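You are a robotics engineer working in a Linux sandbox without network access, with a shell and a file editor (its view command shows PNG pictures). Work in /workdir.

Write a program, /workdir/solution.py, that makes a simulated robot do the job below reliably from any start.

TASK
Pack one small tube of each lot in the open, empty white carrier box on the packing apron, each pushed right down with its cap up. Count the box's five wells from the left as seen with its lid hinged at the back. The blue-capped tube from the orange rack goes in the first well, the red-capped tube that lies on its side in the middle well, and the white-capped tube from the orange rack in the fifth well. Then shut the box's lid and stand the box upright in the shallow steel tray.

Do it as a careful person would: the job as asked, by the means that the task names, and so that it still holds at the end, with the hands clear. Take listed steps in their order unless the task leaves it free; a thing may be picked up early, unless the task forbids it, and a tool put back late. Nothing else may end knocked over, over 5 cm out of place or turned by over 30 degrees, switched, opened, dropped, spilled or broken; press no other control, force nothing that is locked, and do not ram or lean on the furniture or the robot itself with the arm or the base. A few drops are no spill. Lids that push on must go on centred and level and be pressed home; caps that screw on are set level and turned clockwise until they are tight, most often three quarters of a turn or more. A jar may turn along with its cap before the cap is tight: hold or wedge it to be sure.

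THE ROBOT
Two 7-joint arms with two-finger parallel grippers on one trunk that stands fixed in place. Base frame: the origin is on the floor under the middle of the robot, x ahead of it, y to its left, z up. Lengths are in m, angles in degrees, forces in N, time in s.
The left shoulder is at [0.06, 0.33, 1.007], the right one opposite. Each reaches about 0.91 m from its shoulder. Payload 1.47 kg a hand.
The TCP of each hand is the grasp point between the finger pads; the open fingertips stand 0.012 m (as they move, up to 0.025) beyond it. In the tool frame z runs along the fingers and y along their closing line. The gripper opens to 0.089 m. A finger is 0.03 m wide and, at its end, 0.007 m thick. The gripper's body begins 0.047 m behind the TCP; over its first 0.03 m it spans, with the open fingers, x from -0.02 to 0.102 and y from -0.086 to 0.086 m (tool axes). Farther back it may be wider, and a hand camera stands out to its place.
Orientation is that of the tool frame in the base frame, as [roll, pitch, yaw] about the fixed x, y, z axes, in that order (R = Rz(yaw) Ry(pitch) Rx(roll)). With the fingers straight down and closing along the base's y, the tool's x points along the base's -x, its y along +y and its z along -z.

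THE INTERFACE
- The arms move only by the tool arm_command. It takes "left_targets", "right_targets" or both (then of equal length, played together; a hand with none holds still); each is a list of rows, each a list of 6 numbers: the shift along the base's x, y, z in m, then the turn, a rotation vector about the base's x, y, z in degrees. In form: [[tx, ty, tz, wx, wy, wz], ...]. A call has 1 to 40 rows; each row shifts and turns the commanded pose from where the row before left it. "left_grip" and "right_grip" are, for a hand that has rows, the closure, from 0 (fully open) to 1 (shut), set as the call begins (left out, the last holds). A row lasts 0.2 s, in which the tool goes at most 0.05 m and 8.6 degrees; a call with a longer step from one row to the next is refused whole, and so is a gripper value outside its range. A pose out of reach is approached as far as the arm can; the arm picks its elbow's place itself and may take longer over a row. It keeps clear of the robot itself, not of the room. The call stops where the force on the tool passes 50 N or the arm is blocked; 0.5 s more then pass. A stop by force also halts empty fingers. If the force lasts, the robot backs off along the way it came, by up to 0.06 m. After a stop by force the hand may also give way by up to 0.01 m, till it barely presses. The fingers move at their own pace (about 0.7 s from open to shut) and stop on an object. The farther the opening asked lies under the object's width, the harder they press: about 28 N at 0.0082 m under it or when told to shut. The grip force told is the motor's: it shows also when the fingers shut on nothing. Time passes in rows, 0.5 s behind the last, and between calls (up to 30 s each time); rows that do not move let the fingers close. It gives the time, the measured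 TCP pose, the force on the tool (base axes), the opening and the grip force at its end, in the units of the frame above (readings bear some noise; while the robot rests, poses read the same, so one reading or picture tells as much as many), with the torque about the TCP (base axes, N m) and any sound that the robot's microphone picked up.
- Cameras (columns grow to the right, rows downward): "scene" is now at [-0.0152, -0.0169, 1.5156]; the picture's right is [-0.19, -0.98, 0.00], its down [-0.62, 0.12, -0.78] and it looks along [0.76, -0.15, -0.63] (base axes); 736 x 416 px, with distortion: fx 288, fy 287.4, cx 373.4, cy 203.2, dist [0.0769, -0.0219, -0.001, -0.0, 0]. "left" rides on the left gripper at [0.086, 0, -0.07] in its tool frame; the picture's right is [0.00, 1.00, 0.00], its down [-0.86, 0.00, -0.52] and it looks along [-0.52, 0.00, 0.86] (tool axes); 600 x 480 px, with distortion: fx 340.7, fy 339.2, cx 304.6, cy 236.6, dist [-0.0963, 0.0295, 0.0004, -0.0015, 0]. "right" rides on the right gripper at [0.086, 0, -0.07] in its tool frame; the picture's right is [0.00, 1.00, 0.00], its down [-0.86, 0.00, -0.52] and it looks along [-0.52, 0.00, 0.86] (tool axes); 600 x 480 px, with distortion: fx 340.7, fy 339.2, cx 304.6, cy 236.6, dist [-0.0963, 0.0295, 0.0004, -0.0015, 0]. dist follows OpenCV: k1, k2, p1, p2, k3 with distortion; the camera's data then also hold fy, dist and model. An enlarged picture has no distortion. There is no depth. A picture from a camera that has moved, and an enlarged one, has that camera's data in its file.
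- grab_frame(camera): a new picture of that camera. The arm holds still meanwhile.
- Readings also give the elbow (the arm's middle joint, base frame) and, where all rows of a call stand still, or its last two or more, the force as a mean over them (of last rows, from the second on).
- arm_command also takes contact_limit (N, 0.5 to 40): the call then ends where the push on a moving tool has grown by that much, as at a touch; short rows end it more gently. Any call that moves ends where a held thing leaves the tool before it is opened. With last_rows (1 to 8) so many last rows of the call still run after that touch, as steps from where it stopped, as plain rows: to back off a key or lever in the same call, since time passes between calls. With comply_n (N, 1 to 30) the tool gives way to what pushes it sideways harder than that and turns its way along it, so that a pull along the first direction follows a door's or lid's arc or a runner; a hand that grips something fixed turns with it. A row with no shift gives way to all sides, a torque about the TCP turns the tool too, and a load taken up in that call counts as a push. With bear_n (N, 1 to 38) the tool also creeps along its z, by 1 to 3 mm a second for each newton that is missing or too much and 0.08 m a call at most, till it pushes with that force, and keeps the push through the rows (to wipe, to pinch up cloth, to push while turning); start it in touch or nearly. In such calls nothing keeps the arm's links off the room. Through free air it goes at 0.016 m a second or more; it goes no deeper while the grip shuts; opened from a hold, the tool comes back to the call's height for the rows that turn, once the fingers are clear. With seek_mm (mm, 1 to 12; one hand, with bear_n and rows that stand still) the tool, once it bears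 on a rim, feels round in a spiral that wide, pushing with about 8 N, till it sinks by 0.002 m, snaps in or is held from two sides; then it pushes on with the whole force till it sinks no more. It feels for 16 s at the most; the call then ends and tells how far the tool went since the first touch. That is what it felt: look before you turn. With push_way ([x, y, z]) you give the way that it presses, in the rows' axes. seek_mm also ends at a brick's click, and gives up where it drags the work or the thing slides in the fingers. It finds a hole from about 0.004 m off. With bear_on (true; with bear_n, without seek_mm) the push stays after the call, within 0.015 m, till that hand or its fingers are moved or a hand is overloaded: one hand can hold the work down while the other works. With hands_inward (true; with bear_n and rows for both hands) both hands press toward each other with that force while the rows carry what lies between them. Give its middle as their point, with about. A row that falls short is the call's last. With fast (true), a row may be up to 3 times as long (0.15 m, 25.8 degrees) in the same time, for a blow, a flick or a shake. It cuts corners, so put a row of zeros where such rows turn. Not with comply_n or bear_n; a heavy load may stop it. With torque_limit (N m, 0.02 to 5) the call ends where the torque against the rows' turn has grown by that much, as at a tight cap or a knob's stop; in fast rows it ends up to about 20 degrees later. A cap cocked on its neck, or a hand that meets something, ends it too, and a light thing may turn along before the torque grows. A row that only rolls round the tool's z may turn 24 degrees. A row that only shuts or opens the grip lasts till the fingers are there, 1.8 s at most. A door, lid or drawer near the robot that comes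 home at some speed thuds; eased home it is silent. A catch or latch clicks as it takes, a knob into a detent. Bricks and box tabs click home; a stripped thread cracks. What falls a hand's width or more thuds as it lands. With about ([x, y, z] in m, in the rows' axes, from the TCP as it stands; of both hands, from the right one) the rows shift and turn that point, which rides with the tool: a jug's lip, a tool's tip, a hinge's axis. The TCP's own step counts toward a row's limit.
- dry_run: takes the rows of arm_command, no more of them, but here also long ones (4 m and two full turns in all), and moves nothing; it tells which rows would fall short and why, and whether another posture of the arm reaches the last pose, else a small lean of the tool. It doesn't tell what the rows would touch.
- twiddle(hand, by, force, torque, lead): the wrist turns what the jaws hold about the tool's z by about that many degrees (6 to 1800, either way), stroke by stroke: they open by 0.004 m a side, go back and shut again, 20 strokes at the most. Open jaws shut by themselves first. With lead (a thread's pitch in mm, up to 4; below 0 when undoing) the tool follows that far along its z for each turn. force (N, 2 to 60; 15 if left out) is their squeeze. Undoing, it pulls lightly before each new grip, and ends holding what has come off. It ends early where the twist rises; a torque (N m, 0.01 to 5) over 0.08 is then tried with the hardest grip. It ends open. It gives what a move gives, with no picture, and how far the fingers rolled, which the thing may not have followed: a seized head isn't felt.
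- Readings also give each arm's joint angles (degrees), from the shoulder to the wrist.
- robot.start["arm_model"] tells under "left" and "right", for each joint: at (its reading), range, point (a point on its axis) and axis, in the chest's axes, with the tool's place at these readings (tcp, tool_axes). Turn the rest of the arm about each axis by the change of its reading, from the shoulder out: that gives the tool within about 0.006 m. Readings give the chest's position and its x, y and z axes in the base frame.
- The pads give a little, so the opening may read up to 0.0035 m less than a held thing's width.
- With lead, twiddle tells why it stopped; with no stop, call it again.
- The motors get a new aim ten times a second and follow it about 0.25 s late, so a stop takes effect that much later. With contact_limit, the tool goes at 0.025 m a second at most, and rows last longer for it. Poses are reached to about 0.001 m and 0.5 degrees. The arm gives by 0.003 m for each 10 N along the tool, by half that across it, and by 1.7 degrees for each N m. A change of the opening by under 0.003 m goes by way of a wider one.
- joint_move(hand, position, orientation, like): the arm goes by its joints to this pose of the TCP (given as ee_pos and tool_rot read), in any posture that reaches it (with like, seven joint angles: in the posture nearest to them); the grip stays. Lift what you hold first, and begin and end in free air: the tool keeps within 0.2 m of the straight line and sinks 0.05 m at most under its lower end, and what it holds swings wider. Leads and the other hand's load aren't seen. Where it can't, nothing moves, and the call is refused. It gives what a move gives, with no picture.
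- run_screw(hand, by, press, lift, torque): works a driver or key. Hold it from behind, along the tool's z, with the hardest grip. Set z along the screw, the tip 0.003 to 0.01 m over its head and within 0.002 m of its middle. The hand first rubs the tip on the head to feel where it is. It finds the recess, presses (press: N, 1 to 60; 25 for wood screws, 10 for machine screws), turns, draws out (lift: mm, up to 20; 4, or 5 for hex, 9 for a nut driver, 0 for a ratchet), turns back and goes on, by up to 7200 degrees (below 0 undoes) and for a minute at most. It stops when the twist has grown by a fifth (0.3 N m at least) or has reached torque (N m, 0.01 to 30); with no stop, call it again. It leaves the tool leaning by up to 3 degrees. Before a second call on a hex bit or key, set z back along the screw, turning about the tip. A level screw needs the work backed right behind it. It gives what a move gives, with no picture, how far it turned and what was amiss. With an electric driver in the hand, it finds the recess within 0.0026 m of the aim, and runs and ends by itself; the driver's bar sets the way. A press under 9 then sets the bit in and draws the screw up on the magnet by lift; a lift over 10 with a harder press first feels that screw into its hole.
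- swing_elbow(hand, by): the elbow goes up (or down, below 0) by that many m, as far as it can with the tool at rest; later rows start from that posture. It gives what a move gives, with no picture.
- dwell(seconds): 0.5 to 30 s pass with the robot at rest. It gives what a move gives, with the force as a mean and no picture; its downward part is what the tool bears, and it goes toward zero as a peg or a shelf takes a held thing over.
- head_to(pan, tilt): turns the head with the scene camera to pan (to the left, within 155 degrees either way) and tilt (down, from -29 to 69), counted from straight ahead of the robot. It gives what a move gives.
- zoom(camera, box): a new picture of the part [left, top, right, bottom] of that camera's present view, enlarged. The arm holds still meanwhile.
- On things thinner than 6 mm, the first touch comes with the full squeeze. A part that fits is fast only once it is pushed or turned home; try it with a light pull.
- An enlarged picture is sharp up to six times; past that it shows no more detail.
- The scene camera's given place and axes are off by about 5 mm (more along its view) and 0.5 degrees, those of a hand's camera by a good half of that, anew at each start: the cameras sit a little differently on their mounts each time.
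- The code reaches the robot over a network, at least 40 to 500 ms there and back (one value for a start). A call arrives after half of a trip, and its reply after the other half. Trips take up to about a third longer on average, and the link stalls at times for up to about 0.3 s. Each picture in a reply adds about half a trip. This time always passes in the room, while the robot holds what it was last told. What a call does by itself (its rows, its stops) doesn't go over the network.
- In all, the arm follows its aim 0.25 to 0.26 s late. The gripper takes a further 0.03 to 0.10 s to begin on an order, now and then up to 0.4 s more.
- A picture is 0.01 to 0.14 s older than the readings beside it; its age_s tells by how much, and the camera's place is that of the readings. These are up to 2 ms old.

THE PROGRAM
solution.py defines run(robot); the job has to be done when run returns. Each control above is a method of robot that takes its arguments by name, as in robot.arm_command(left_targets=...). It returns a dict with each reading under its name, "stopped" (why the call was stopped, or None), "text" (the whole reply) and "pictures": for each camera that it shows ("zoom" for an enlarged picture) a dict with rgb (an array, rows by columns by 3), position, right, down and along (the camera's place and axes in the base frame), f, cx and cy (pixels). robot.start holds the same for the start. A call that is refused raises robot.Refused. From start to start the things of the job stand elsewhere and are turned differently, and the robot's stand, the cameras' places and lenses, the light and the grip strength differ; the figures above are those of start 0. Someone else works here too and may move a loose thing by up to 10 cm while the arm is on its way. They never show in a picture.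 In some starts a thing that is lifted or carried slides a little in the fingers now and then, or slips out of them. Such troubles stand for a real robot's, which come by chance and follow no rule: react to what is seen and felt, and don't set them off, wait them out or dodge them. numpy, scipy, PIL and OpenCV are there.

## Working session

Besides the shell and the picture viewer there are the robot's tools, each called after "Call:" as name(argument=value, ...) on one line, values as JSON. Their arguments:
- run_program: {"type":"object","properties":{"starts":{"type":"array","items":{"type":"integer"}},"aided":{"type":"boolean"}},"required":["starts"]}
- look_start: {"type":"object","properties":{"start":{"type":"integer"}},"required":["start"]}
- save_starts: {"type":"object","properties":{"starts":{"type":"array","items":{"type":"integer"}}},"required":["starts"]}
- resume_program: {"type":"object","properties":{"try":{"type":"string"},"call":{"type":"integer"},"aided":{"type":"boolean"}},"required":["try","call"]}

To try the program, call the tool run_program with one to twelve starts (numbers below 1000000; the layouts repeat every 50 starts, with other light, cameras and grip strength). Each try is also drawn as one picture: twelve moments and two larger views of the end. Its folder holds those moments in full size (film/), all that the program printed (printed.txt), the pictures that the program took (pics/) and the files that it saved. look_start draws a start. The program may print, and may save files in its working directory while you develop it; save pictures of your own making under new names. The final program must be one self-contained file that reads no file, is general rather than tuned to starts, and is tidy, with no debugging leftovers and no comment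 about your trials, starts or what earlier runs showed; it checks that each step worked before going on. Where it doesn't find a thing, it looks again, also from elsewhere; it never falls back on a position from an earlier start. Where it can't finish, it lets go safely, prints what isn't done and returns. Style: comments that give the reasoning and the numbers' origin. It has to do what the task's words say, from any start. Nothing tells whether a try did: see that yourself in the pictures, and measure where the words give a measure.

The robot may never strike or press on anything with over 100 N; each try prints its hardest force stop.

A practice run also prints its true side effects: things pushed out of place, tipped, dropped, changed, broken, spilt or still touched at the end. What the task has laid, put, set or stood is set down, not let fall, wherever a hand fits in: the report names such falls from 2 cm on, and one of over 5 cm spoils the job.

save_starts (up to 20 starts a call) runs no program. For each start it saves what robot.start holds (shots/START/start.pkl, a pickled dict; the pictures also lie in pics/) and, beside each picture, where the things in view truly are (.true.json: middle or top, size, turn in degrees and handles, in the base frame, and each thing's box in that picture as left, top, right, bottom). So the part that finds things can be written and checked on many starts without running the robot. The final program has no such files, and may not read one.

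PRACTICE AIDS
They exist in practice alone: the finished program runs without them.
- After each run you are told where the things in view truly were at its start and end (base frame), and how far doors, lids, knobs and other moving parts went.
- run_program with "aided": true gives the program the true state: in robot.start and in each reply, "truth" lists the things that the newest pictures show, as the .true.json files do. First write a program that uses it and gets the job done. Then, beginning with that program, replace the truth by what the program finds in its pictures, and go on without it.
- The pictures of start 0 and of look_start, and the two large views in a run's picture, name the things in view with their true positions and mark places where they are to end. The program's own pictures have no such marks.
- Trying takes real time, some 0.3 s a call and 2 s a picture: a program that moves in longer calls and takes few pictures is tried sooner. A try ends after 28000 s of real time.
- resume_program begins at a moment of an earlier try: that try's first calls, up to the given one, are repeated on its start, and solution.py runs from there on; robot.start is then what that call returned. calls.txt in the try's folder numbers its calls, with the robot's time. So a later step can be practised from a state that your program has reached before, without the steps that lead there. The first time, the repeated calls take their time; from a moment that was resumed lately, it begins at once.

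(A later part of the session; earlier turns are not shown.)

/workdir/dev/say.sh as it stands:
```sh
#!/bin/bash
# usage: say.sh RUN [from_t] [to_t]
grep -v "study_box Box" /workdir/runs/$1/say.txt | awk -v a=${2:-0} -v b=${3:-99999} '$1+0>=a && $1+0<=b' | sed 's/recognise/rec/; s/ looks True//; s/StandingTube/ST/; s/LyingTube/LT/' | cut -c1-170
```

```bash
cd /workdir; dev/say.sh 025_start14 180 300 | grep -v "survey/rec .* share 0.[0-5]"; for s in 15 17 18 19; do echo == $s; grep -B4 -A1 "PRINT Trouble" runs/025_start$s/say.txt | cut -c1-170; done
```

```text
 185.5 PRESS left blue
 188.4    #28 press/confirm/rec Box box [0.634, 0.05, 0.82] -90 share 1.00 n1 err [-0.22 -0.16] 0.2 tilt 0 z 0.845
 188.4    #29 press/rec ST blue [0.634, 0.08, 0.822] 0 share 0.93 n1 err [-0.29  0.05] 90.0 tilt 0 z 0.845
 195.3    touch left press z 0.8974 [0.5, -0.6, -0.2]
 200.0 PICK red
 200.0 LAY_READY red
 200.0 MOVE red
 205.6    #30 pick/lay_ready/move/confirm/rec LT red [0.653, -0.047, 0.82] -96 share 0.79 n1 err [-0.22  0.35] -96.2 tilt 88 z 0.826
 214.1    touch right take z 0.8448 [0.2, -0.5, 0.2]
 216.0 PRINT Trouble: the right fingers stopped at 0.0000 m, not 0.011 m
 216.0    at attempt > work > pick > lay_ready > move > take > grip
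 216.0 CLEAR_UP
 234.3    #33 survey/rec Rack rack [0.769, -0.209, 0.819] 90 share 0.88 n1 err [-1.24  0.87] 179.6 tilt 0 z 0.831
 234.3    #34 survey/rec Tray tray [0.686, -0.428, 0.82] -80 share 1.00 n1 err [-1.39  0.62] 0.4 tilt 0 z 0.828
 234.3    #35 survey/rec Box box [0.635, 0.05, 0.82] -90 share 1.00 n1 err [0.69 0.28] 0.2 tilt 0 z 0.845
 234.3    #36 survey/rec LT red [0.7, -0.012, 0.82] -131 share 0.93 n1 err [2.1  0.61] -86.4 tilt 88 z 0.826
 234.3    #38 survey/rec ST white [0.756, -0.157, 0.823] 0 share 1.00 n1 err [-0.58  0.61] 90.0 tilt 0 z 0.846
 264.0 studied left table 0.8202 [-1.48  0.71  2.15] [-0.05 -0.03 -0.02] err [-0.1  -0.11] 0.2 tilt 0 z 0.845
 264.0 MOVE box
 293.0    #44 stage/move/confirm/rec Box box [0.634, 0.05, 0.82] -90 share 0.80 n1 err [0.15 0.11] 0.4 tilt 0 z 0.845
== 15
 172.5    #24 pick/confirm/recognise StandingTube blue [0.757, -0.236, 0.823] 0 share 0.98 looks True n1 err [0.24 0.12] 90.0 tilt 0 z 0.846
 180.3    took right blue opening 0.0129 yaw -0 lean 30 twist -8
 180.3 INSERT right
 187.8 STOP stopped in row 25 (right hand): the held thing left the tool; the commanded pose is now the measured one
 187.8 PRINT Trouble: the right hand lost what it held
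 187.8    at attempt > work > insert > carry > go > send
== 17
 277.9    #35 pick/lay_ready/move/confirm/recognise LyingTube red [0.653, 0.053, 0.82] -97 share 0.84 looks True n1 err [-0.49  0.17] -96.6 tilt 88 z 0.826
 290.0    touch left take z 0.8447 [1.3, 0.7, 0.4]
 292.4    took left red opening 0.0101 yaw -97 lean 0 twist -71
 300.9 STOP stopped in row 29 (left hand): the held thing left the tool; the commanded pose is now the measured one
 300.9 PRINT Trouble: the left hand lost what it held
 300.9    at attempt > work > pick > lay_ready > move > carry > go > send
== 18
 263.4    touch right take z 0.8456 [-0.2, 0.1, 0.5]
 265.4    took right red opening 0.0120 yaw 91 lean 60 twist 63
 265.4 INSERT right
 271.3 STOP stopped in row 19 (right hand): the held thing left the tool; the commanded pose is now the measured one
 271.3 PRINT Trouble: the right hand lost what it held
 271.3    at attempt > work > insert > carry > go > send
--
 382.8    #50 pick/lay_ready/move/confirm/recognise LyingTube red [0.618, 0.007, 0.82] 144 share 0.80 looks True n1 err [-0.27  1.03] -97.0 tilt 88 z 0.826
 391.8    touch right take z 0.8449 [-0.5, -0.4, 0.4]
 393.9    took right red opening 0.0102 yaw 144 lean 0 twist 112
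 402.0 STOP stopped in row 29 (right hand): the held thing left the tool; the commanded pose is now the measured one
 402.0 PRINT Trouble: the right hand lost what it held
 402.0    at attempt > work > pick > lay_ready > move > carry > go > send
--
 523.6    touch left take z 0.8454 [-0.4, 0.1, 0.6]
 525.6    took left red opening 0.0124 yaw -90 lean 60 twist -67
 525.6 INSERT left
 530.5 STOP stopped in row 14 (left hand): the held thing left the tool; the commanded pose is now the measured one
 530.5 PRINT Trouble: the left hand lost what it held
 530.5    at attempt > work > insert > carry > go > send
== 19
 309.4    #41 pick/confirm/recognise StandingTube white [0.707, -0.158, 0.823] 0 share 1.00 looks True n1 err [-0.02 -0.07] 90.0 tilt 0 z 0.846
 315.2    took right white opening 0.0130 yaw 7 lean 30 twist -8
 315.2 INSERT right
 321.8 STOP stopped in row 19 (right hand): the held thing left the tool; the commanded pose is now the measured one
 321.8 PRINT Trouble: the right hand lost what it held
 321.8    at attempt > work > insert > carry > go > send
```

```bash
cd /workdir; dev/say.sh 025_start15 187 400 | grep -v "share 0.[0-4]" | cut -c1-140; echo; dev/say.sh 025_start19 321 520 | grep -v "share 0.[0-4]" | cut -c1-140
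```

```text
 187.8 STOP stopped in row 25 (right hand): the held thing left the tool; the commanded pose is now the measured one
 187.8 PRINT Trouble: the right hand lost what it held
 187.8    at attempt > work > insert > carry > go > send
 187.8 CLEAR_UP
 205.7    #27 survey/rec Rack rack [0.769, -0.21, 0.819] -90 share 0.84 n1 err [-0.93  0.26] 0.1 tilt 0 z 0.831
 205.7    #28 survey/rec Tray tray [0.521, -0.304, 0.82] -78 share 1.00 n1 err [-0.88 -0.95] -179.9 tilt 0 z 0.828
 205.7    #29 survey/rec Box box [0.632, 0.05, 0.82] -90 share 1.00 n1 err [-0.55  0.27] -0.7 tilt 0 z 0.845
 205.7    #31 survey/rec ST blue [0.756, -0.158, 0.823] 0 share 0.82 looks False n1 err [ 154.32 -114.96] 42.0 tilt 88 z 0.826
 205.7    #33 survey/rec LT blue [0.6, -0.042, 0.82] -130 share 0.89 n1 err [-1.7   0.81] -88.4 tilt 88 z 0.826
 205.7    #35 survey/rec LT red [0.695, -0.142, 0.82] -132 share 0.89 n1 err [-1.52  0.56] -88.5 tilt 88 z 0.826
 205.7    #37 survey/rec ST white [0.756, -0.158, 0.823] 0 share 1.00 n1 err [-0.71  0.03] 90.0 tilt 0 z 0.846
 255.7 studied left table 0.8201 [ 2.74 -0.39 -1.31] [-0.03  0.11  0.02] err [ 0.15 -0.26] -0.5 tilt 0 z 0.845
 284.6 PICK blue
 284.6 LAY_READY blue
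 284.6 MOVE blue
 291.4    #43 pick/lay_ready/move/confirm/rec LT blue [0.602, -0.043, 0.82] -130 share 0.84 n1 err [-0.31 -0.21] -87.9 tilt 88 z 0.826
 302.7    touch left take z 0.8446 [0.1, 1.1, 0.4]
 305.3    took left blue opening 0.0100 yaw -130 lean 0 twist -95
 316.0    SET_DOWN left [0.604, -0.043, 0.845] yaw 90 lean 0 twist 124 [47.0, 45.4, -19.4, 71.7, 15.2, 65.3, 116.8]
 318.5    touch left set_down z 0.8454 [0.2, 0.3, 0.7]
 323.2    #44 pick/lay_ready/move/confirm/rec LT blue [0.604, -0.05, 0.82] 90 share 0.78 n1 err [0.27 0.39] -88.0 tilt 88 z 0.826
 334.5    #45 pick/confirm/rec LT blue [0.605, -0.05, 0.82] 90 share 0.89 n1 err [0.55 0.07] -88.2 tilt 88 z 0.826
 338.7    #46 pick/confirm/rec LT blue [0.605, -0.05, 0.82] 90 share 0.92 n1 err [0.55 0.01] -88.3 tilt 88 z 0.826
 345.7    touch right take z 0.8458 [-0.7, 0.0, 0.0]
 348.2    took right blue opening 0.0124 yaw 90 lean 60 twist 65
 348.2 INSERT right
 363.1    #48 insert/confirm/rec Box box [0.633, 0.05, 0.82] -89 share 1.00 n2 err [ 0.24 -0.07] -0.3 tilt 0 z 0.845
 367.8 bottom [ 8.03  1.54 57.67] change [ 0.05 -0.29  0.29]
 386.7 PRESS left blue
 390.4    #51 press/confirm/rec Box box [0.633, 0.05, 0.82] -90 share 1.00 n1 err [ 0.31 -0.21] -0.6 tilt 0 z 0.845
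 390.4    #52 press/rec ST blue [0.632, 0.079, 0.822] 0 share 1.00 n1 err [ 0.19 -0.06] 134.0 tilt 0 z 0.845

 321.8 STOP stopped in row 19 (right hand): the held thing left the tool; the commanded pose is now the measured one
 321.8 PRINT Trouble: the right hand lost what it held
 321.8    at attempt > work > insert > carry > go > send
 321.8 CLEAR_UP
 338.7    #44 survey/rec Rack rack [0.72, -0.21, 0.82] -90 share 0.79 n1 err [ 0.04 -0.12] 0.4 tilt 0 z 0.831
 338.7    #45 survey/rec Tray tray [0.501, -0.358, 0.821] 27 share 1.00 n1 err [1.66 0.15] 0.0 tilt 0 z 0.828
 338.7    #46 survey/rec Box box [0.586, -0.0, 0.82] -89 share 1.00 n1 err [-0.94 -0.21] 0.6 tilt 0 z 0.845
 338.7    #48 survey/rec LT white [0.579, -0.079, 0.82] -133 share 0.84 n1 err [-0.77 -0.91] -87.5 tilt 88 z 0.826
 372.1 studied right table 0.8201 [-0.82  0.98 -0.36] [ 0.02 -0.24 -0.06] err [ 0.35 -0.24] 0.7 tilt 0 z 0.845
 372.1 MOVE box
 406.8    #54 stage/move/confirm/rec Box box [0.587, 0.0, 0.82] -89 share 0.85 n1 err [0.14 0.01] 0.7 tilt 0 z 0.845
 415.5    took left box opening 0.0793 yaw 1 lean 0 twist 33
 417.6    SET_DOWN left [0.584, 0.01, 0.867] yaw 0 lean 0 twist 31 [2.4, 39.2, 39.1, 86.2, -26.1, 63.9, 46.7]
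 419.3    touch left set_down z 0.8676 [1.3, 0.3, 0.6]
 423.1    #55 stage/move/confirm/rec Box box [0.588, 0.009, 0.82] -90 share 0.85 n1 err [ 0.2 -0.7] 0.2 tilt 0 z 0.845
 427.0 PICK white
 427.0 LAY_READY white
 427.0 MOVE white
 434.4    #56 pick/lay_ready/move/confirm/rec LT white [0.58, -0.079, 0.82] -133 share 0.89 n1 err [ 0.   -0.52] -87.6 tilt 88 z 0.826
 443.5    touch left take z 0.8449 [0.1, 0.9, 0.2]
 445.4    took left white opening 0.0098 yaw -133 lean 0 twist -94
 456.7    SET_DOWN left [0.523, -0.073, 0.845] yaw 90 lean 0 twist 131 [56.2, 35.5, -19.4, 88.1, 12.9, 58.8, 123.3]
 459.0    touch left set_down z 0.8463 [0.5, 0.7, 0.4]
 462.8    #57 pick/lay_ready/move/confirm/rec LT white [0.523, -0.08, 0.82] 90 share 0.84 n1 err [ 0.48 -0.08] -87.8 tilt 88 z 0.826
 473.4    #58 pick/confirm/rec LT white [0.523, -0.08, 0.82] 91 share 0.84 n1 err [ 0.05 -0.39] -87.0 tilt 88 z 0.826
 476.6    #59 pick/confirm/rec LT white [0.523, -0.081, 0.82] 91 share 0.79 n1 err [ 0.43 -0.78] -87.0 tilt 88 z 0.826
 485.6    touch right take z 0.8455 [-0.2, 0.6, -0.2]
 487.5    took right white opening 0.0123 yaw 91 lean 60 twist 66
 487.5 INSERT right
 501.2    #61 insert/confirm/rec Box box [0.588, 0.01, 0.82] -90 share 0.99 n2 err [-0.06 -0.2 ] 0.3 tilt 0 z 0.845
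 504.6 bottom [ 9.02  0.28 58.96] change [0.87 0.95 1.93]
```

View /workdir/runs/025_start19/film.png

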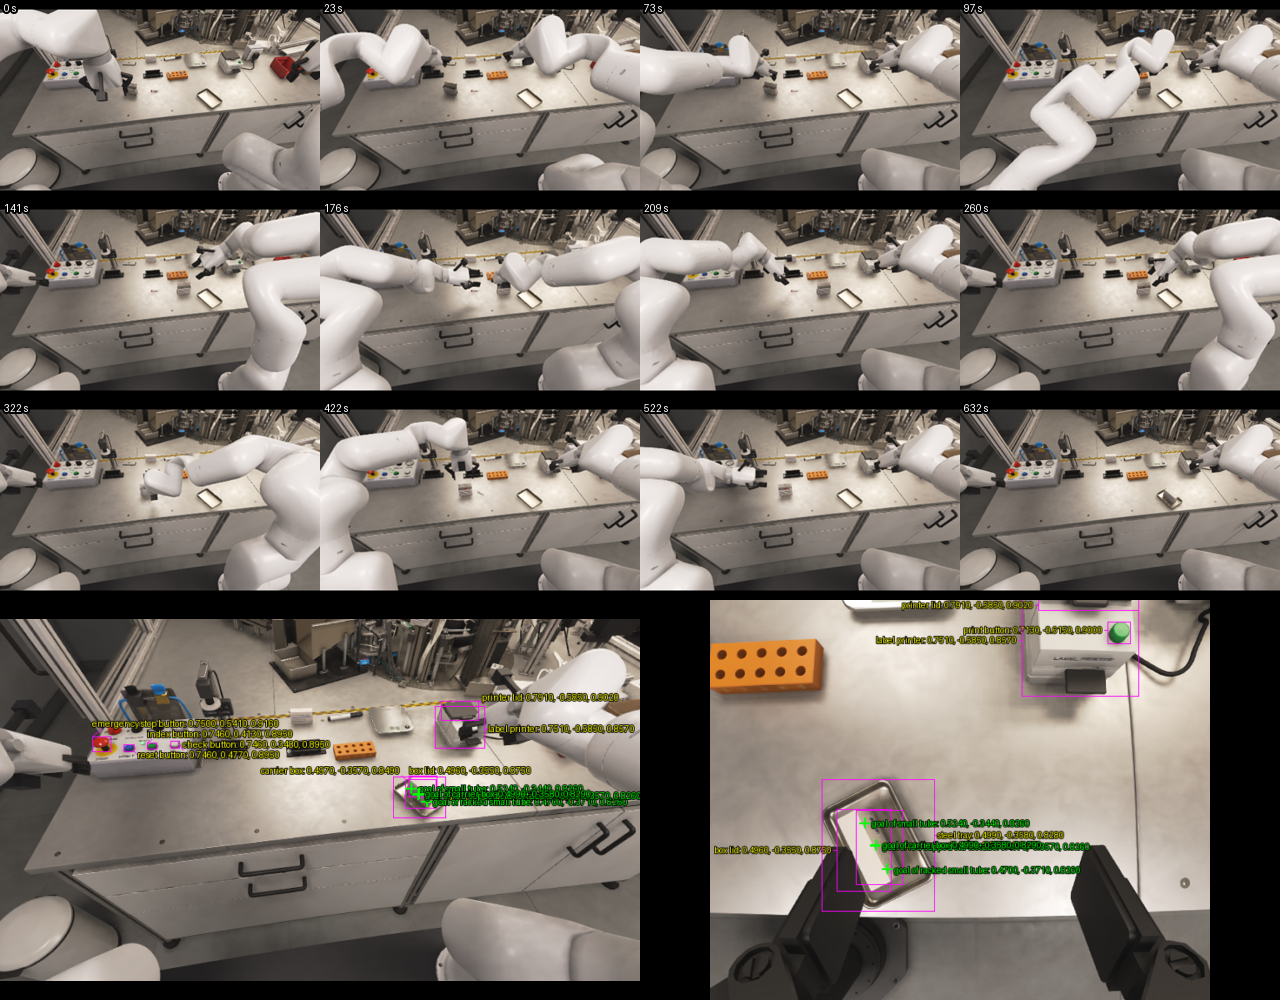

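```bash
cd /workdir; for f in runs/0{1[2-9],2}*/say.txt; do awk -v f=$f '/took/{t=$0} /left the tool|lost what/{ if(!(t in seen)){seen[t]=1; print f, t, " => ", $1} }' $f; done | cut -c1-150; echo; grep -h "took" runs/02[0-5]*/say.txt | awk '{print $4}' | sort | uniq -c; grep -h "PRINT Trouble" runs/02[0-5]*/say.txt | cut -c14- | sort | uniq -c | sort -rn | head -20
```

```text
runs/013_start4/say.txt   =>  TROUBLE
runs/015_start16/say.txt  187.8    took left red opening 0.0124 yaw -96 lean 60 twist -68  =>  192.8
runs/015_start19/say.txt  109.6    took right blue opening 0.0126 yaw 0 lean 30 twist -8  =>  118.8
runs/017_start19/say.txt  194.2    took left red opening 0.0123 yaw -96 lean 60 twist -63  =>  200.2
runs/020_start1/say.txt  313.5    took left box opening 0.0218 yaw 1 lean 55 twist 23  =>  327.7
runs/020_start1/say.txt  450.3    took right blue opening 0.0131 yaw 4 lean 30 twist -8  =>  457.2
runs/020_start17/say.txt  374.8    took right white opening 0.0124 yaw 13 lean 30 twist -8  =>  377.3
runs/020_start17/say.txt  454.5    took right white opening 0.0124 yaw 13 lean 30 twist -8  =>  463.3
runs/020_start4/say.txt  145.3    took left box opening 0.0217 yaw 17 lean 55 twist 40  =>  164.1
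runs/022_start0/say.txt  229.9    took left red opening 0.0126 yaw -96 lean 60 twist -75  =>  237.2
runs/022_start0/say.txt  396.5    took right white opening 0.0124 yaw 12 lean 30 twist -8  =>  401.2
runs/024_start13/say.txt  140.1    took right blue opening 0.0125 yaw 8 lean 30 twist -8  =>  145.6
runs/025_start15/say.txt  180.3    took right blue opening 0.0129 yaw -0 lean 30 twist -8  =>  187.8
runs/025_start17/say.txt  292.4    took left red opening 0.0101 yaw -97 lean 0 twist -71  =>  300.9
runs/025_start18/say.txt  265.4    took right red opening 0.0120 yaw 91 lean 60 twist 63  =>  271.3
runs/025_start18/say.txt  393.9    took right red opening 0.0102 yaw 144 lean 0 twist 112  =>  402.0
runs/025_start18/say.txt  525.6    took left red opening 0.0124 yaw -90 lean 60 twist -67  =>  530.5
runs/025_start19/say.txt  315.2    took right white opening 0.0130 yaw 7 lean 30 twist -8  =>  321.8

     37 blue
    105 box
     39 red
     36 white
     13 Trouble: the left hand did not get where it was sent
      9 Trouble: the right hand lost what it held
      7 Trouble: not found: red tube
      6 Trouble: not found: white tube
      5 Trouble: the left hand lost what it held
      5 Trouble: the box is not seen where it should be
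      2 Trouble: the left arm was stopped: stopped in row 1 (right hand): the held thing left the tool; the commanded pose is now the measured one
      1 Trouble: the right fingers stopped at 0.0335 m, not 0.047 m
      1 Trouble: the right fingers stopped at 0.0000 m, not 0.011 m
      1 Trouble: the red tube is not seen where it should be
```

Call:
run_program(starts=[50,51,53,54,56,58,59,60,61,62,63,67], aided=true)

```text
start 50: the program ran to its end; ended at 512 s after 280 calls; force stops 0; side effects: none; picture: runs/026_start50/film.png
truly, at the start (base frame, m): small tube middle [0.807, -0.136, 0.846], turned -90.0 degrees; first well of the carrier box in dial pocket 4 top [0.713, 0.134, 0.822], turned 84.0 degrees; racked small tube middle [0.807, -0.058, 0.846], turned -90.0 degrees; last well of the carrier box in dial pocket 4 top [0.719, 0.194, 0.822], turned 84.0 degrees; red-capped old-lot tube middle [0.703, 0.053, 0.826], turned 0.0 degrees; middle well of the carrier box in dial pocket 4 top [0.716, 0.164, 0.822], turned 84.0 degrees; box lid middle [0.699, 0.166, 0.883], turned to 120.0 degrees (shut 0.0, open 115.0); carrier box middle [0.716, 0.164, 0.845], turned 84.0 degrees; steel tray middle [0.719, -0.347, 0.828], turned -158.0 degrees; print button middle [0.813, -0.515, 0.9], slid to -0.0 (shut 0.0, open 0.004); reject bin middle [0.765, -0.81, 0.855], turned -94.0 degrees; shipping carton left flap middle [0.762, -0.919, 0.904], turned to 7.0 degrees (shut -90.0, open 60.0)
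truly, at the end (base frame, m): small tube middle [0.746, -0.336, 0.849], turned -176.0 degrees; first well of the carrier box in dial pocket 4 top [0.745, -0.336, 0.826], turned -158.0 degrees; racked small tube middle [0.691, -0.359, 0.849], turned 173.0 degrees; last well of the carrier box in dial pocket 4 top [0.69, -0.358, 0.826], turned -158.0 degrees; red-capped old-lot tube middle [0.718, -0.347, 0.849], turned -89.0 degrees; middle well of the carrier box in dial pocket 4 top [0.717, -0.347, 0.826], turned -158.0 degrees; box lid middle [0.717, -0.345, 0.875], turned to -0.0 degrees (shut 0.0, open 115.0); carrier box middle [0.717, -0.347, 0.849], turned -158.0 degrees; steel tray middle [0.719, -0.347, 0.828], turned -158.0 degrees; print button middle [0.813, -0.515, 0.9], slid to -0.0 (shut 0.0, open 0.004); check button middle [0.846, 0.448, 0.895], slid to -0.0 (shut 0.0, open 0.004); index button middle [0.846, 0.513, 0.895], slid to -0.0 (shut 0.0, open 0.004); reset button middle [0.846, 0.577, 0.895], slid to -0.0 (shut 0.0, open 0.004); label printer middle [0.851, -0.485, 0.857], turned -90.0 degrees; emergency stop button middle [0.85, 0.641, 0.916], slid to 0.0 (shut 0.0, open 0.007); printer lid middle [0.891, -0.485, 0.902], turned to -0.0 degrees (shut 0.0, open 105.0)
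truly, parts that move: box lid turns from 0 (shut) to 115 (open) degrees: 120 at the start, -0 to 120.2 on the way, -0 at the end; print button slides from 0 (shut) to 4 (open) mm: -0 at the start, -0 to -0 on the way, -0 at the end; shipping carton left flap turns from -90 (shut) to 60 (open) degrees: 7 at the start, 7 to 7 on the way, 7 at the end; printer lid turns from 0 (shut) to 105 (open) degrees: -0 at the start, -0 to -0 on the way, -0 at the end; box lid turns from 0 (shut) to 115 (open) degrees: 120 at the start, 120 to 120 on the way, 120 at the end; check button slides from 0 (shut) to 4 (open) mm: -0 at the start, -0 to -0 on the way, -0 at the end; top drawer slides from 0 (shut) to 340 (open) mm: 0 at the start, 0 to 0 on the way, 0 at the end; box lid turns from 0 (shut) to 115 (open) degrees: -0 at the start, -0 to -0 on the way, -0 at the end
512 Done: the three tubes are packed, and the shut box stands in the tray.

start 51: the program ran to its end; ended at 538 s after 289 calls; force stops 0; side effects: none; picture: runs/026_start51/film.png
truly, at the start (base frame, m): small tube middle [0.757, -0.186, 0.846], turned -90.0 degrees; first well of the carrier box in dial pocket 4 top [0.645, 0.098, 0.822], turned -1.0 degrees; racked small tube middle [0.757, -0.108, 0.846], turned -90.0 degrees; last well of the carrier box in dial pocket 4 top [0.705, 0.096, 0.822], turned -1.0 degrees; red-capped old-lot tube middle [0.653, 0.003, 0.826], turned 0.0 degrees; middle well of the carrier box in dial pocket 4 top [0.675, 0.097, 0.822], turned -1.0 degrees; box lid middle [0.675, 0.114, 0.883], turned to 120.0 degrees (shut 0.0, open 115.0); carrier box middle [0.675, 0.097, 0.845], turned -1.0 degrees; steel tray middle [0.577, -0.357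, 0.828], turned -107.0 degrees; print button middle [0.763, -0.565, 0.9], slid to -0.0 (shut 0.0, open 0.004)
truly, at the end (base frame, m): small tube middle [0.586, -0.327, 0.849], turned -122.0 degrees; first well of the carrier box in dial pocket 4 top [0.586, -0.326, 0.826], turned -107.0 degrees; racked small tube middle [0.568, -0.384, 0.849], turned -139.0 degrees; last well of the carrier box in dial pocket 4 top [0.568, -0.384, 0.826], turned -107.0 degrees; red-capped old-lot tube middle [0.578, -0.355, 0.849], turned -31.0 degrees; middle well of the carrier box in dial pocket 4 top [0.577, -0.355, 0.826], turned -107.0 degrees; box lid middle [0.575, -0.354, 0.875], turned to 0.1 degrees (shut 0.0, open 115.0); carrier box middle [0.577, -0.355, 0.849], turned -107.0 degrees; steel tray middle [0.577, -0.357, 0.828], turned -107.0 degrees; print button middle [0.763, -0.565, 0.9], slid to -0.0 (shut 0.0, open 0.004); index button middle [0.795, 0.463, 0.895], slid to -0.0 (shut 0.0, open 0.004); check button middle [0.795, 0.399, 0.895], slid to -0.0 (shut 0.0, open 0.004); reset button middle [0.795, 0.527, 0.895], slid to -0.0 (shut 0.0, open 0.004); emergency stop button middle [0.8, 0.591, 0.916], slid to 0.0 (shut 0.0, open 0.007); label printer middle [0.801, -0.535, 0.857], turned -90.0 degrees; printer lid middle [0.841, -0.535, 0.902], turned to -0.0 degrees (shut 0.0, open 105.0)
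truly, parts that move: box lid turns from 0 (shut) to 115 (open) degrees: 120 at the start, -0 to 120.1 on the way, 0.1 at the end; print button slides from 0 (shut) to 4 (open) mm: -0 at the start, -0 to -0 on the way, -0 at the end; check button slides from 0 (shut) to 4 (open) mm: -0 at the start, -0 to -0 on the way, -0 at the end; top drawer slides from 0 (shut) to 340 (open) mm: 0 at the start, 0 to 0 on the way, 0 at the end; check scale tare button slides from 0 (shut) to 2 (open) mm: -0 at the start, -0 to -0 on the way, -0 at the end; printer lid turns from 0 (shut) to 105 (open) degrees: -0 at the start, -0 to -0 on the way, -0 at the end; box lid turns from 0 (shut) to 115 (open) degrees: 120 at the start, 120 to 120 on the way, 120 at the end; box lid turns from 0 (shut) to 115 (open) degrees: -0 at the start, -0 to -0 on the way, -0 at the end
537 Done: the three tubes are packed, and the shut box stands in the tray.

start 53: the program ran to its end; ended at 509 s after 282 calls; force stops 0; side effects: none; picture: runs/026_start53/film.png
truly, at the start (base frame, m): small tube middle [0.807, -0.136, 0.846], turned -90.0 degrees; first well of the carrier box in dial pocket 4 top [0.696, 0.186, 0.822], turned 7.0 degrees; racked small tube middle [0.807, -0.058, 0.846], turned -90.0 degrees; last well of the carrier box in dial pocket 4 top [0.756, 0.194, 0.822], turned 7.0 degrees; red-capped old-lot tube middle [0.703, 0.053, 0.826], turned 0.0 degrees; middle well of the carrier box in dial pocket 4 top [0.726, 0.19, 0.822], turned 7.0 degrees; box lid middle [0.724, 0.207, 0.883], turned to 120.0 degrees (shut 0.0, open 115.0); carrier box middle [0.726, 0.19, 0.845], turned 7.0 degrees; steel tray middle [0.624, -0.178, 0.828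], turned 51.0 degrees
truly, at the end (base frame, m): small tube middle [0.644, -0.154, 0.849], turned -147.0 degrees; first well of the carrier box in dial pocket 4 top [0.644, -0.155, 0.826], turned -129.0 degrees; racked small tube middle [0.606, -0.201, 0.849], turned -152.0 degrees; last well of the carrier box in dial pocket 4 top [0.606, -0.201, 0.826], turned -129.0 degrees; red-capped old-lot tube middle [0.625, -0.178, 0.849], turned -54.0 degrees; middle well of the carrier box in dial pocket 4 top [0.625, -0.178, 0.826], turned -129.0 degrees; box lid middle [0.623, -0.177, 0.875], turned to 0.1 degrees (shut 0.0, open 115.0); carrier box middle [0.625, -0.178, 0.849], turned -129.0 degrees; steel tray middle [0.624, -0.178, 0.828], turned 51.0 degrees; print button middle [0.813, -0.515, 0.9], slid to -0.0 (shut 0.0, open 0.004); check button middle [0.846, 0.448, 0.895], slid to -0.0 (shut 0.0, open 0.004); index button middle [0.846, 0.513, 0.895], slid to -0.0 (shut 0.0, open 0.004); reset button middle [0.846, 0.577, 0.895], slid to -0.0 (shut 0.0, open 0.004); label printer middle [0.851, -0.485, 0.857], turned -90.0 degrees; emergency stop button middle [0.85, 0.641, 0.916], slid to 0.0 (shut 0.0, open 0.007); printer lid middle [0.891, -0.485, 0.902], turned to -0.0 degrees (shut 0.0, open 105.0)
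truly, parts that move: box lid turns from 0 (shut) to 115 (open) degrees: 120 at the start, -0 to 120.2 on the way, 0.1 at the end; print button slides from 0 (shut) to 4 (open) mm: -0 at the start, -0 to -0 on the way, -0 at the end; printer lid turns from 0 (shut) to 105 (open) degrees: -0 at the start, -0 to -0 on the way, -0 at the end; box lid turns from 0 (shut) to 115 (open) degrees: 120 at the start, 120 to 120 on the way, 120 at the end; check button slides from 0 (shut) to 4 (open) mm: -0 at the start, -0 to -0 on the way, -0 at the end; top drawer slides from 0 (shut) to 340 (open) mm: 0 at the start, 0 to 0 on the way, 0 at the end; box lid turns from 0 (shut) to 115 (open) degrees: -0 at the start, -0 to -0 on the way, -0 at the end; box lid turns from 0 (shut) to 115 (open) degrees: 120 at the start, 120 to 120 on the way, 120 at the end
509 Done: the three tubes are packed, and the shut box stands in the tray.

start 54: the program ran to its end; ended at 452 s after 278 calls; force stops 0; side effects: none; picture: runs/026_start54/film.png
truly, at the start (base frame, m): small tube middle [0.807, -0.186, 0.846], turned -90.0 degrees; first well of the carrier box in dial pocket 4 top [0.689, 0.065, 0.822], turned 17.0 degrees; racked small tube middle [0.807, -0.108, 0.846], turned -90.0 degrees; last well of the carrier box in dial pocket 4 top [0.747, 0.083, 0.822], turned 17.0 degrees; red-capped old-lot tube middle [0.703, 0.003, 0.826], turned 0.0 degrees; middle well of the carrier box in dial pocket 4 top [0.718, 0.074, 0.822], turned 17.0 degrees; box lid middle [0.713, 0.09, 0.883], turned to 120.0 degrees (shut 0.0, open 115.0); carrier box middle [0.718, 0.074, 0.845], turned 17.0 degrees; steel tray middle [0.567, -0.182, 0.828],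 turned -81.0 degrees
truly, at the end (base frame, m): small tube middle [0.562, -0.152, 0.849], turned -88.0 degrees; first well of the carrier box in dial pocket 4 top [0.563, -0.153, 0.826], turned -81.0 degrees; racked small tube middle [0.572, -0.211, 0.849], turned -106.0 degrees; last well of the carrier box in dial pocket 4 top [0.572, -0.212, 0.826], turned -81.0 degrees; red-capped old-lot tube middle [0.566, -0.182, 0.849], turned -9.0 degrees; middle well of the carrier box in dial pocket 4 top [0.567, -0.182, 0.826], turned -81.0 degrees; box lid middle [0.565, -0.183, 0.875], turned to 0.0 degrees (shut 0.0, open 115.0); carrier box middle [0.567, -0.182, 0.849], turned -81.0 degrees; steel tray middle [0.567, -0.182, 0.828], turned -81.0 degrees; print button middle [0.813, -0.565, 0.9], slid to -0.0 (shut 0.0, open 0.004); index button middle [0.845, 0.463, 0.895], slid to -0.0 (shut 0.0, open 0.004); check button middle [0.845, 0.399, 0.895], slid to -0.0 (shut 0.0, open 0.004); reset button middle [0.845, 0.527, 0.895], slid to -0.0 (shut 0.0, open 0.004); emergency stop button middle [0.85, 0.591, 0.916], slid to 0.0 (shut 0.0, open 0.007); label printer middle [0.851, -0.535, 0.857], turned -90.0 degrees; printer lid middle [0.891, -0.535, 0.902], turned to -0.0 degrees (shut 0.0, open 105.0)
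truly, parts that move: box lid turns from 0 (shut) to 115 (open) degrees: 120 at the start, -0 to 120.2 on the way, 0 at the end; print button slides from 0 (shut) to 4 (open) mm: -0 at the start, -0 to -0 on the way, -0 at the end; printer lid turns from 0 (shut) to 105 (open) degrees: -0 at the start, -0 to -0 on the way, -0 at the end; box lid turns from 0 (shut) to 115 (open) degrees: 120 at the start, 120 to 120 on the way, 120 at the end; top drawer slides from 0 (shut) to 340 (open) mm: 0 at the start, 0 to 0 on the way, 0 at the end; check button slides from 0 (shut) to 4 (open) mm: -0 at the start, -0 to -0 on the way, -0 at the end; box lid turns from 0 (shut) to 115 (open) degrees: -0 at the start, -0 to -0 on the way, -0 at the end; index button slides from 0 (shut) to 4 (open) mm: -0 at the start, -0 to -0 on the way, -0 at the end
452 Done: the three tubes are packed, and the shut box stands in the tray.

start 56: the program ran to its end; ended at 444 s after 272 calls; force stops 0; side effects: none; picture: runs/026_start56/film.png
truly, at the start (base frame, m): small tube middle [0.757, -0.186, 0.846], turned -90.0 degrees; first well of the carrier box in dial pocket 4 top [0.661, 0.084, 0.822], turned -170.0 degrees; racked small tube middle [0.757, -0.108, 0.846], turned -90.0 degrees; last well of the carrier box in dial pocket 4 top [0.601, 0.074, 0.822], turned -170.0 degrees; red-capped old-lot tube middle [0.653, 0.003, 0.826], turned 0.0 degrees; box lid middle [0.634, 0.062, 0.883], turned to 120.0 degrees (shut 0.0, open 115.0); carrier box middle [0.631, 0.079, 0.845], turned -170.0 degrees; steel tray middle [0.589, -0.33, 0.828], turned 162.0 degrees
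truly, at the end (base frame, m): small tube middle [0.614, -0.338, 0.849], turned 147.0 degrees; first well of the carrier box in dial pocket 4 top [0.615, -0.338, 0.826], turned 163.0 degrees; racked small tube middle [0.556, -0.321, 0.849], turned 149.0 degrees; last well of the carrier box in dial pocket 4 top [0.557, -0.32, 0.826], turned 163.0 degrees; red-capped old-lot tube middle [0.586, -0.33, 0.849], turned -121.0 degrees; middle well of the carrier box in dial pocket 4 top [0.586, -0.329, 0.826], turned 163.0 degrees; box lid middle [0.587, -0.327, 0.875], turned to -0.0 degrees (shut 0.0, open 115.0); carrier box middle [0.586, -0.329, 0.849], turned 163.0 degrees; steel tray middle [0.589, -0.33, 0.828], turned 162.0 degrees; print button middle [0.763, -0.565, 0.9], slid to -0.0 (shut 0.0, open 0.004); index button middle [0.796, 0.463, 0.895], slid to -0.0 (shut 0.0, open 0.004); check button middle [0.796, 0.398, 0.895], slid to -0.0 (shut 0.0, open 0.004); reset button middle [0.796, 0.527, 0.895], slid to -0.0 (shut 0.0, open 0.004); emergency stop button middle [0.8, 0.591, 0.916], slid to 0.0 (shut 0.0, open 0.007); label printer middle [0.801, -0.535, 0.857], turned -90.0 degrees; printer lid middle [0.841, -0.535, 0.902], turned to -0.0 degrees (shut 0.0, open 105.0)
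truly, parts that move: box lid turns from 0 (shut) to 115 (open) degrees: 120 at the start, -0 to 120.1 on the way, -0 at the end; check button slides from 0 (shut) to 4 (open) mm: -0 at the start, -0 to -0 on the way, -0 at the end; top drawer slides from 0 (shut) to 340 (open) mm: 0 at the start, 0 to 0 on the way, 0 at the end; check scale tare button slides from 0 (shut) to 2 (open) mm: -0 at the start, -0 to -0 on the way, -0 at the end; print button slides from 0 (shut) to 4 (open) mm: -0 at the start, -0 to -0 on the way, -0 at the end; printer lid turns from 0 (shut) to 105 (open) degrees: -0 at the start, -0 to -0 on the way, -0 at the end; box lid turns from 0 (shut) to 115 (open) degrees: 120 at the start, 120 to 120 on the way, 120 at the end; box lid turns from 0 (shut) to 115 (open) degrees: -0 at the start, -0 to -0 on the way, -0 at the end
444 Done: the three tubes are packed, and the shut box stands in the tray.

start 58: the program ran to its end; ended at 593 s after 353 calls; force stops 0; side effects: none; picture: runs/026_start58/film.png
truly, at the start (base frame, m): small tube middle [0.757, -0.236, 0.846], turned -90.0 degrees; first well of the carrier box in dial pocket 4 top [0.697, 0.037, 0.822], turned 170.0 degrees; racked small tube middle [0.757, -0.158, 0.846], turned -90.0 degrees; last well of the carrier box in dial pocket 4 top [0.637, 0.047, 0.822], turned 170.0 degrees; red-capped old-lot tube middle [0.653, -0.047, 0.826], turned 0.0 degrees; middle well of the carrier box in dial pocket 4 top [0.667, 0.042, 0.822], turned 170.0 degrees; box lid middle [0.664, 0.025, 0.883], turned to 120.0 degrees (shut 0.0, open 115.0); carrier box middle [0.667, 0.042, 0.845], turned 170.0 degrees; steel tray middle [0.538, -0.33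, 0.828], turned 30.0 degrees
truly, at the end (base frame, m): small tube middle [0.564, -0.315, 0.849], turned -152.0 degrees; first well of the carrier box in dial pocket 4 top [0.564, -0.315, 0.826], turned -151.0 degrees; racked small tube middle [0.512, -0.344, 0.849], turned -165.0 degrees; last well of the carrier box in dial pocket 4 top [0.511, -0.345, 0.826], turned -151.0 degrees; red-capped old-lot tube middle [0.537, -0.33, 0.849], turned -51.0 degrees; middle well of the carrier box in dial pocket 4 top [0.537, -0.33, 0.826], turned -151.0 degrees; box lid middle [0.536, -0.328, 0.875], turned to 0.0 degrees (shut 0.0, open 115.0); carrier box middle [0.537, -0.33, 0.849], turned -151.0 degrees; steel tray middle [0.538, -0.33, 0.828], turned 30.0 degrees; reset button middle [0.796, 0.477, 0.895], slid to -0.0 (shut 0.0, open 0.004); index button middle [0.796, 0.413, 0.895], slid to -0.0 (shut 0.0, open 0.004); print button middle [0.763, -0.615, 0.9], slid to -0.0 (shut 0.0, open 0.004); check button middle [0.796, 0.348, 0.895], slid to -0.0 (shut 0.0, open 0.004); label printer middle [0.801, -0.585, 0.857], turned -90.0 degrees; printer lid middle [0.841, -0.585, 0.902], turned to -0.0 degrees (shut 0.0, open 105.0); hood light switch middle [0.886, 0.477, 0.901], turned to 90.0 degrees (shut 0.0, open 90.0)
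truly, parts that move: box lid turns from 0 (shut) to 115 (open) degrees: 120 at the start, -0 to 120.1 on the way, 0 at the end; check button slides from 0 (shut) to 4 (open) mm: -0 at the start, -0 to -0 on the way, -0 at the end; index button slides from 0 (shut) to 4 (open) mm: -0 at the start, -0 to -0 on the way, -0 at the end; print button slides from 0 (shut) to 4 (open) mm: -0 at the start, -0 to -0 on the way, -0 at the end; printer lid turns from 0 (shut) to 105 (open) degrees: -0 at the start, -0 to -0 on the way, -0 at the end; check scale tare button slides from 0 (shut) to 2 (open) mm: -0 at the start, -0 to -0 on the way, -0 at the end; box lid turns from 0 (shut) to 115 (open) degrees: 120 at the start, 120 to 120 on the way, 120 at the end; top drawer slides from 0 (shut) to 340 (open) mm: 0 at the start, 0 to 0 on the way, 0 at the end
249 Trouble: the right fingers stopped at 0.0001 m, not 0.011 m
592 Done: the three tubes are packed, and the shut box stands in the tray.

start 59: the program ran to its end; ended at 595 s after 335 calls; force stops 0; side effects: none; picture: runs/026_start59/film.png
truly, at the start (base frame, m): small tube middle [0.757, -0.186, 0.846], turned -90.0 degrees; first well of the carrier box in dial pocket 4 top [0.657, 0.141, 0.822], turned -64.0 degrees; racked small tube middle [0.757, -0.108, 0.846], turned -90.0 degrees; last well of the carrier box in dial pocket 4 top [0.683, 0.087, 0.822], turned -64.0 degrees; red-capped old-lot tube middle [0.653, 0.003, 0.826], turned 0.0 degrees; middle well of the carrier box in dial pocket 4 top [0.67, 0.114, 0.822], turned -64.0 degrees; box lid middle [0.685, 0.121, 0.883], turned to 120.0 degrees (shut 0.0, open 115.0); carrier box middle [0.67, 0.114, 0.845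], turned -64.0 degrees; steel tray middle [0.547, -0.297, 0.828], turned 93.0 degrees; print button middle [0.763, -0.565, 0.9], slid to -0.0 (shut 0.0, open 0.004); reject bin middle [0.715, -0.86, 0.855], turned -94.0 degrees; label printer cord middle [0.795, -0.673, 0.831]; shipping carton left flap middle [0.712, -0.969, 0.904], turned to 7.0 degrees (shut -90.0, open 60.0); label printer middle [0.801, -0.535, 0.857], turned -90.0 degrees; label printer plug middle [0.852, -0.728, 0.872], turned -90.0 degrees; printer lid middle [0.841, -0.535, 0.902], turned to -0.0 degrees (shut 0.0, open 105.0)
truly, at the end (base frame, m): small tube middle [0.544, -0.266, 0.849], turned -95.0 degrees; first well of the carrier box in dial pocket 4 top [0.545, -0.266, 0.826], turned -87.0 degrees; racked small tube middle [0.548, -0.327, 0.849], turned -94.0 degrees; last well of the carrier box in dial pocket 4 top [0.548, -0.326, 0.826], turned -87.0 degrees; red-capped old-lot tube middle [0.546, -0.296, 0.849], turned -11.0 degrees; middle well of the carrier box in dial pocket 4 top [0.546, -0.296, 0.826], turned -87.0 degrees; box lid middle [0.544, -0.296, 0.875], turned to 0.0 degrees (shut 0.0, open 115.0); carrier box middle [0.546, -0.296, 0.849], turned -87.0 degrees; steel tray middle [0.547, -0.297, 0.828], turned 93.0 degrees; print button middle [0.763, -0.565, 0.9], slid to -0.0 (shut 0.0, open 0.004); index button middle [0.796, 0.463, 0.895], slid to -0.0 (shut 0.0, open 0.004); check button middle [0.796, 0.398, 0.895], slid to -0.0 (shut 0.0, open 0.004); reset button middle [0.796, 0.527, 0.895], slid to -0.0 (shut 0.0, open 0.004); emergency stop button middle [0.8, 0.591, 0.916], slid to 0.0 (shut 0.0, open 0.007); label printer middle [0.801, -0.535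, 0.857], turned -90.0 degrees; printer lid middle [0.841, -0.535, 0.902], turned to -0.0 degrees (shut 0.0, open 105.0)
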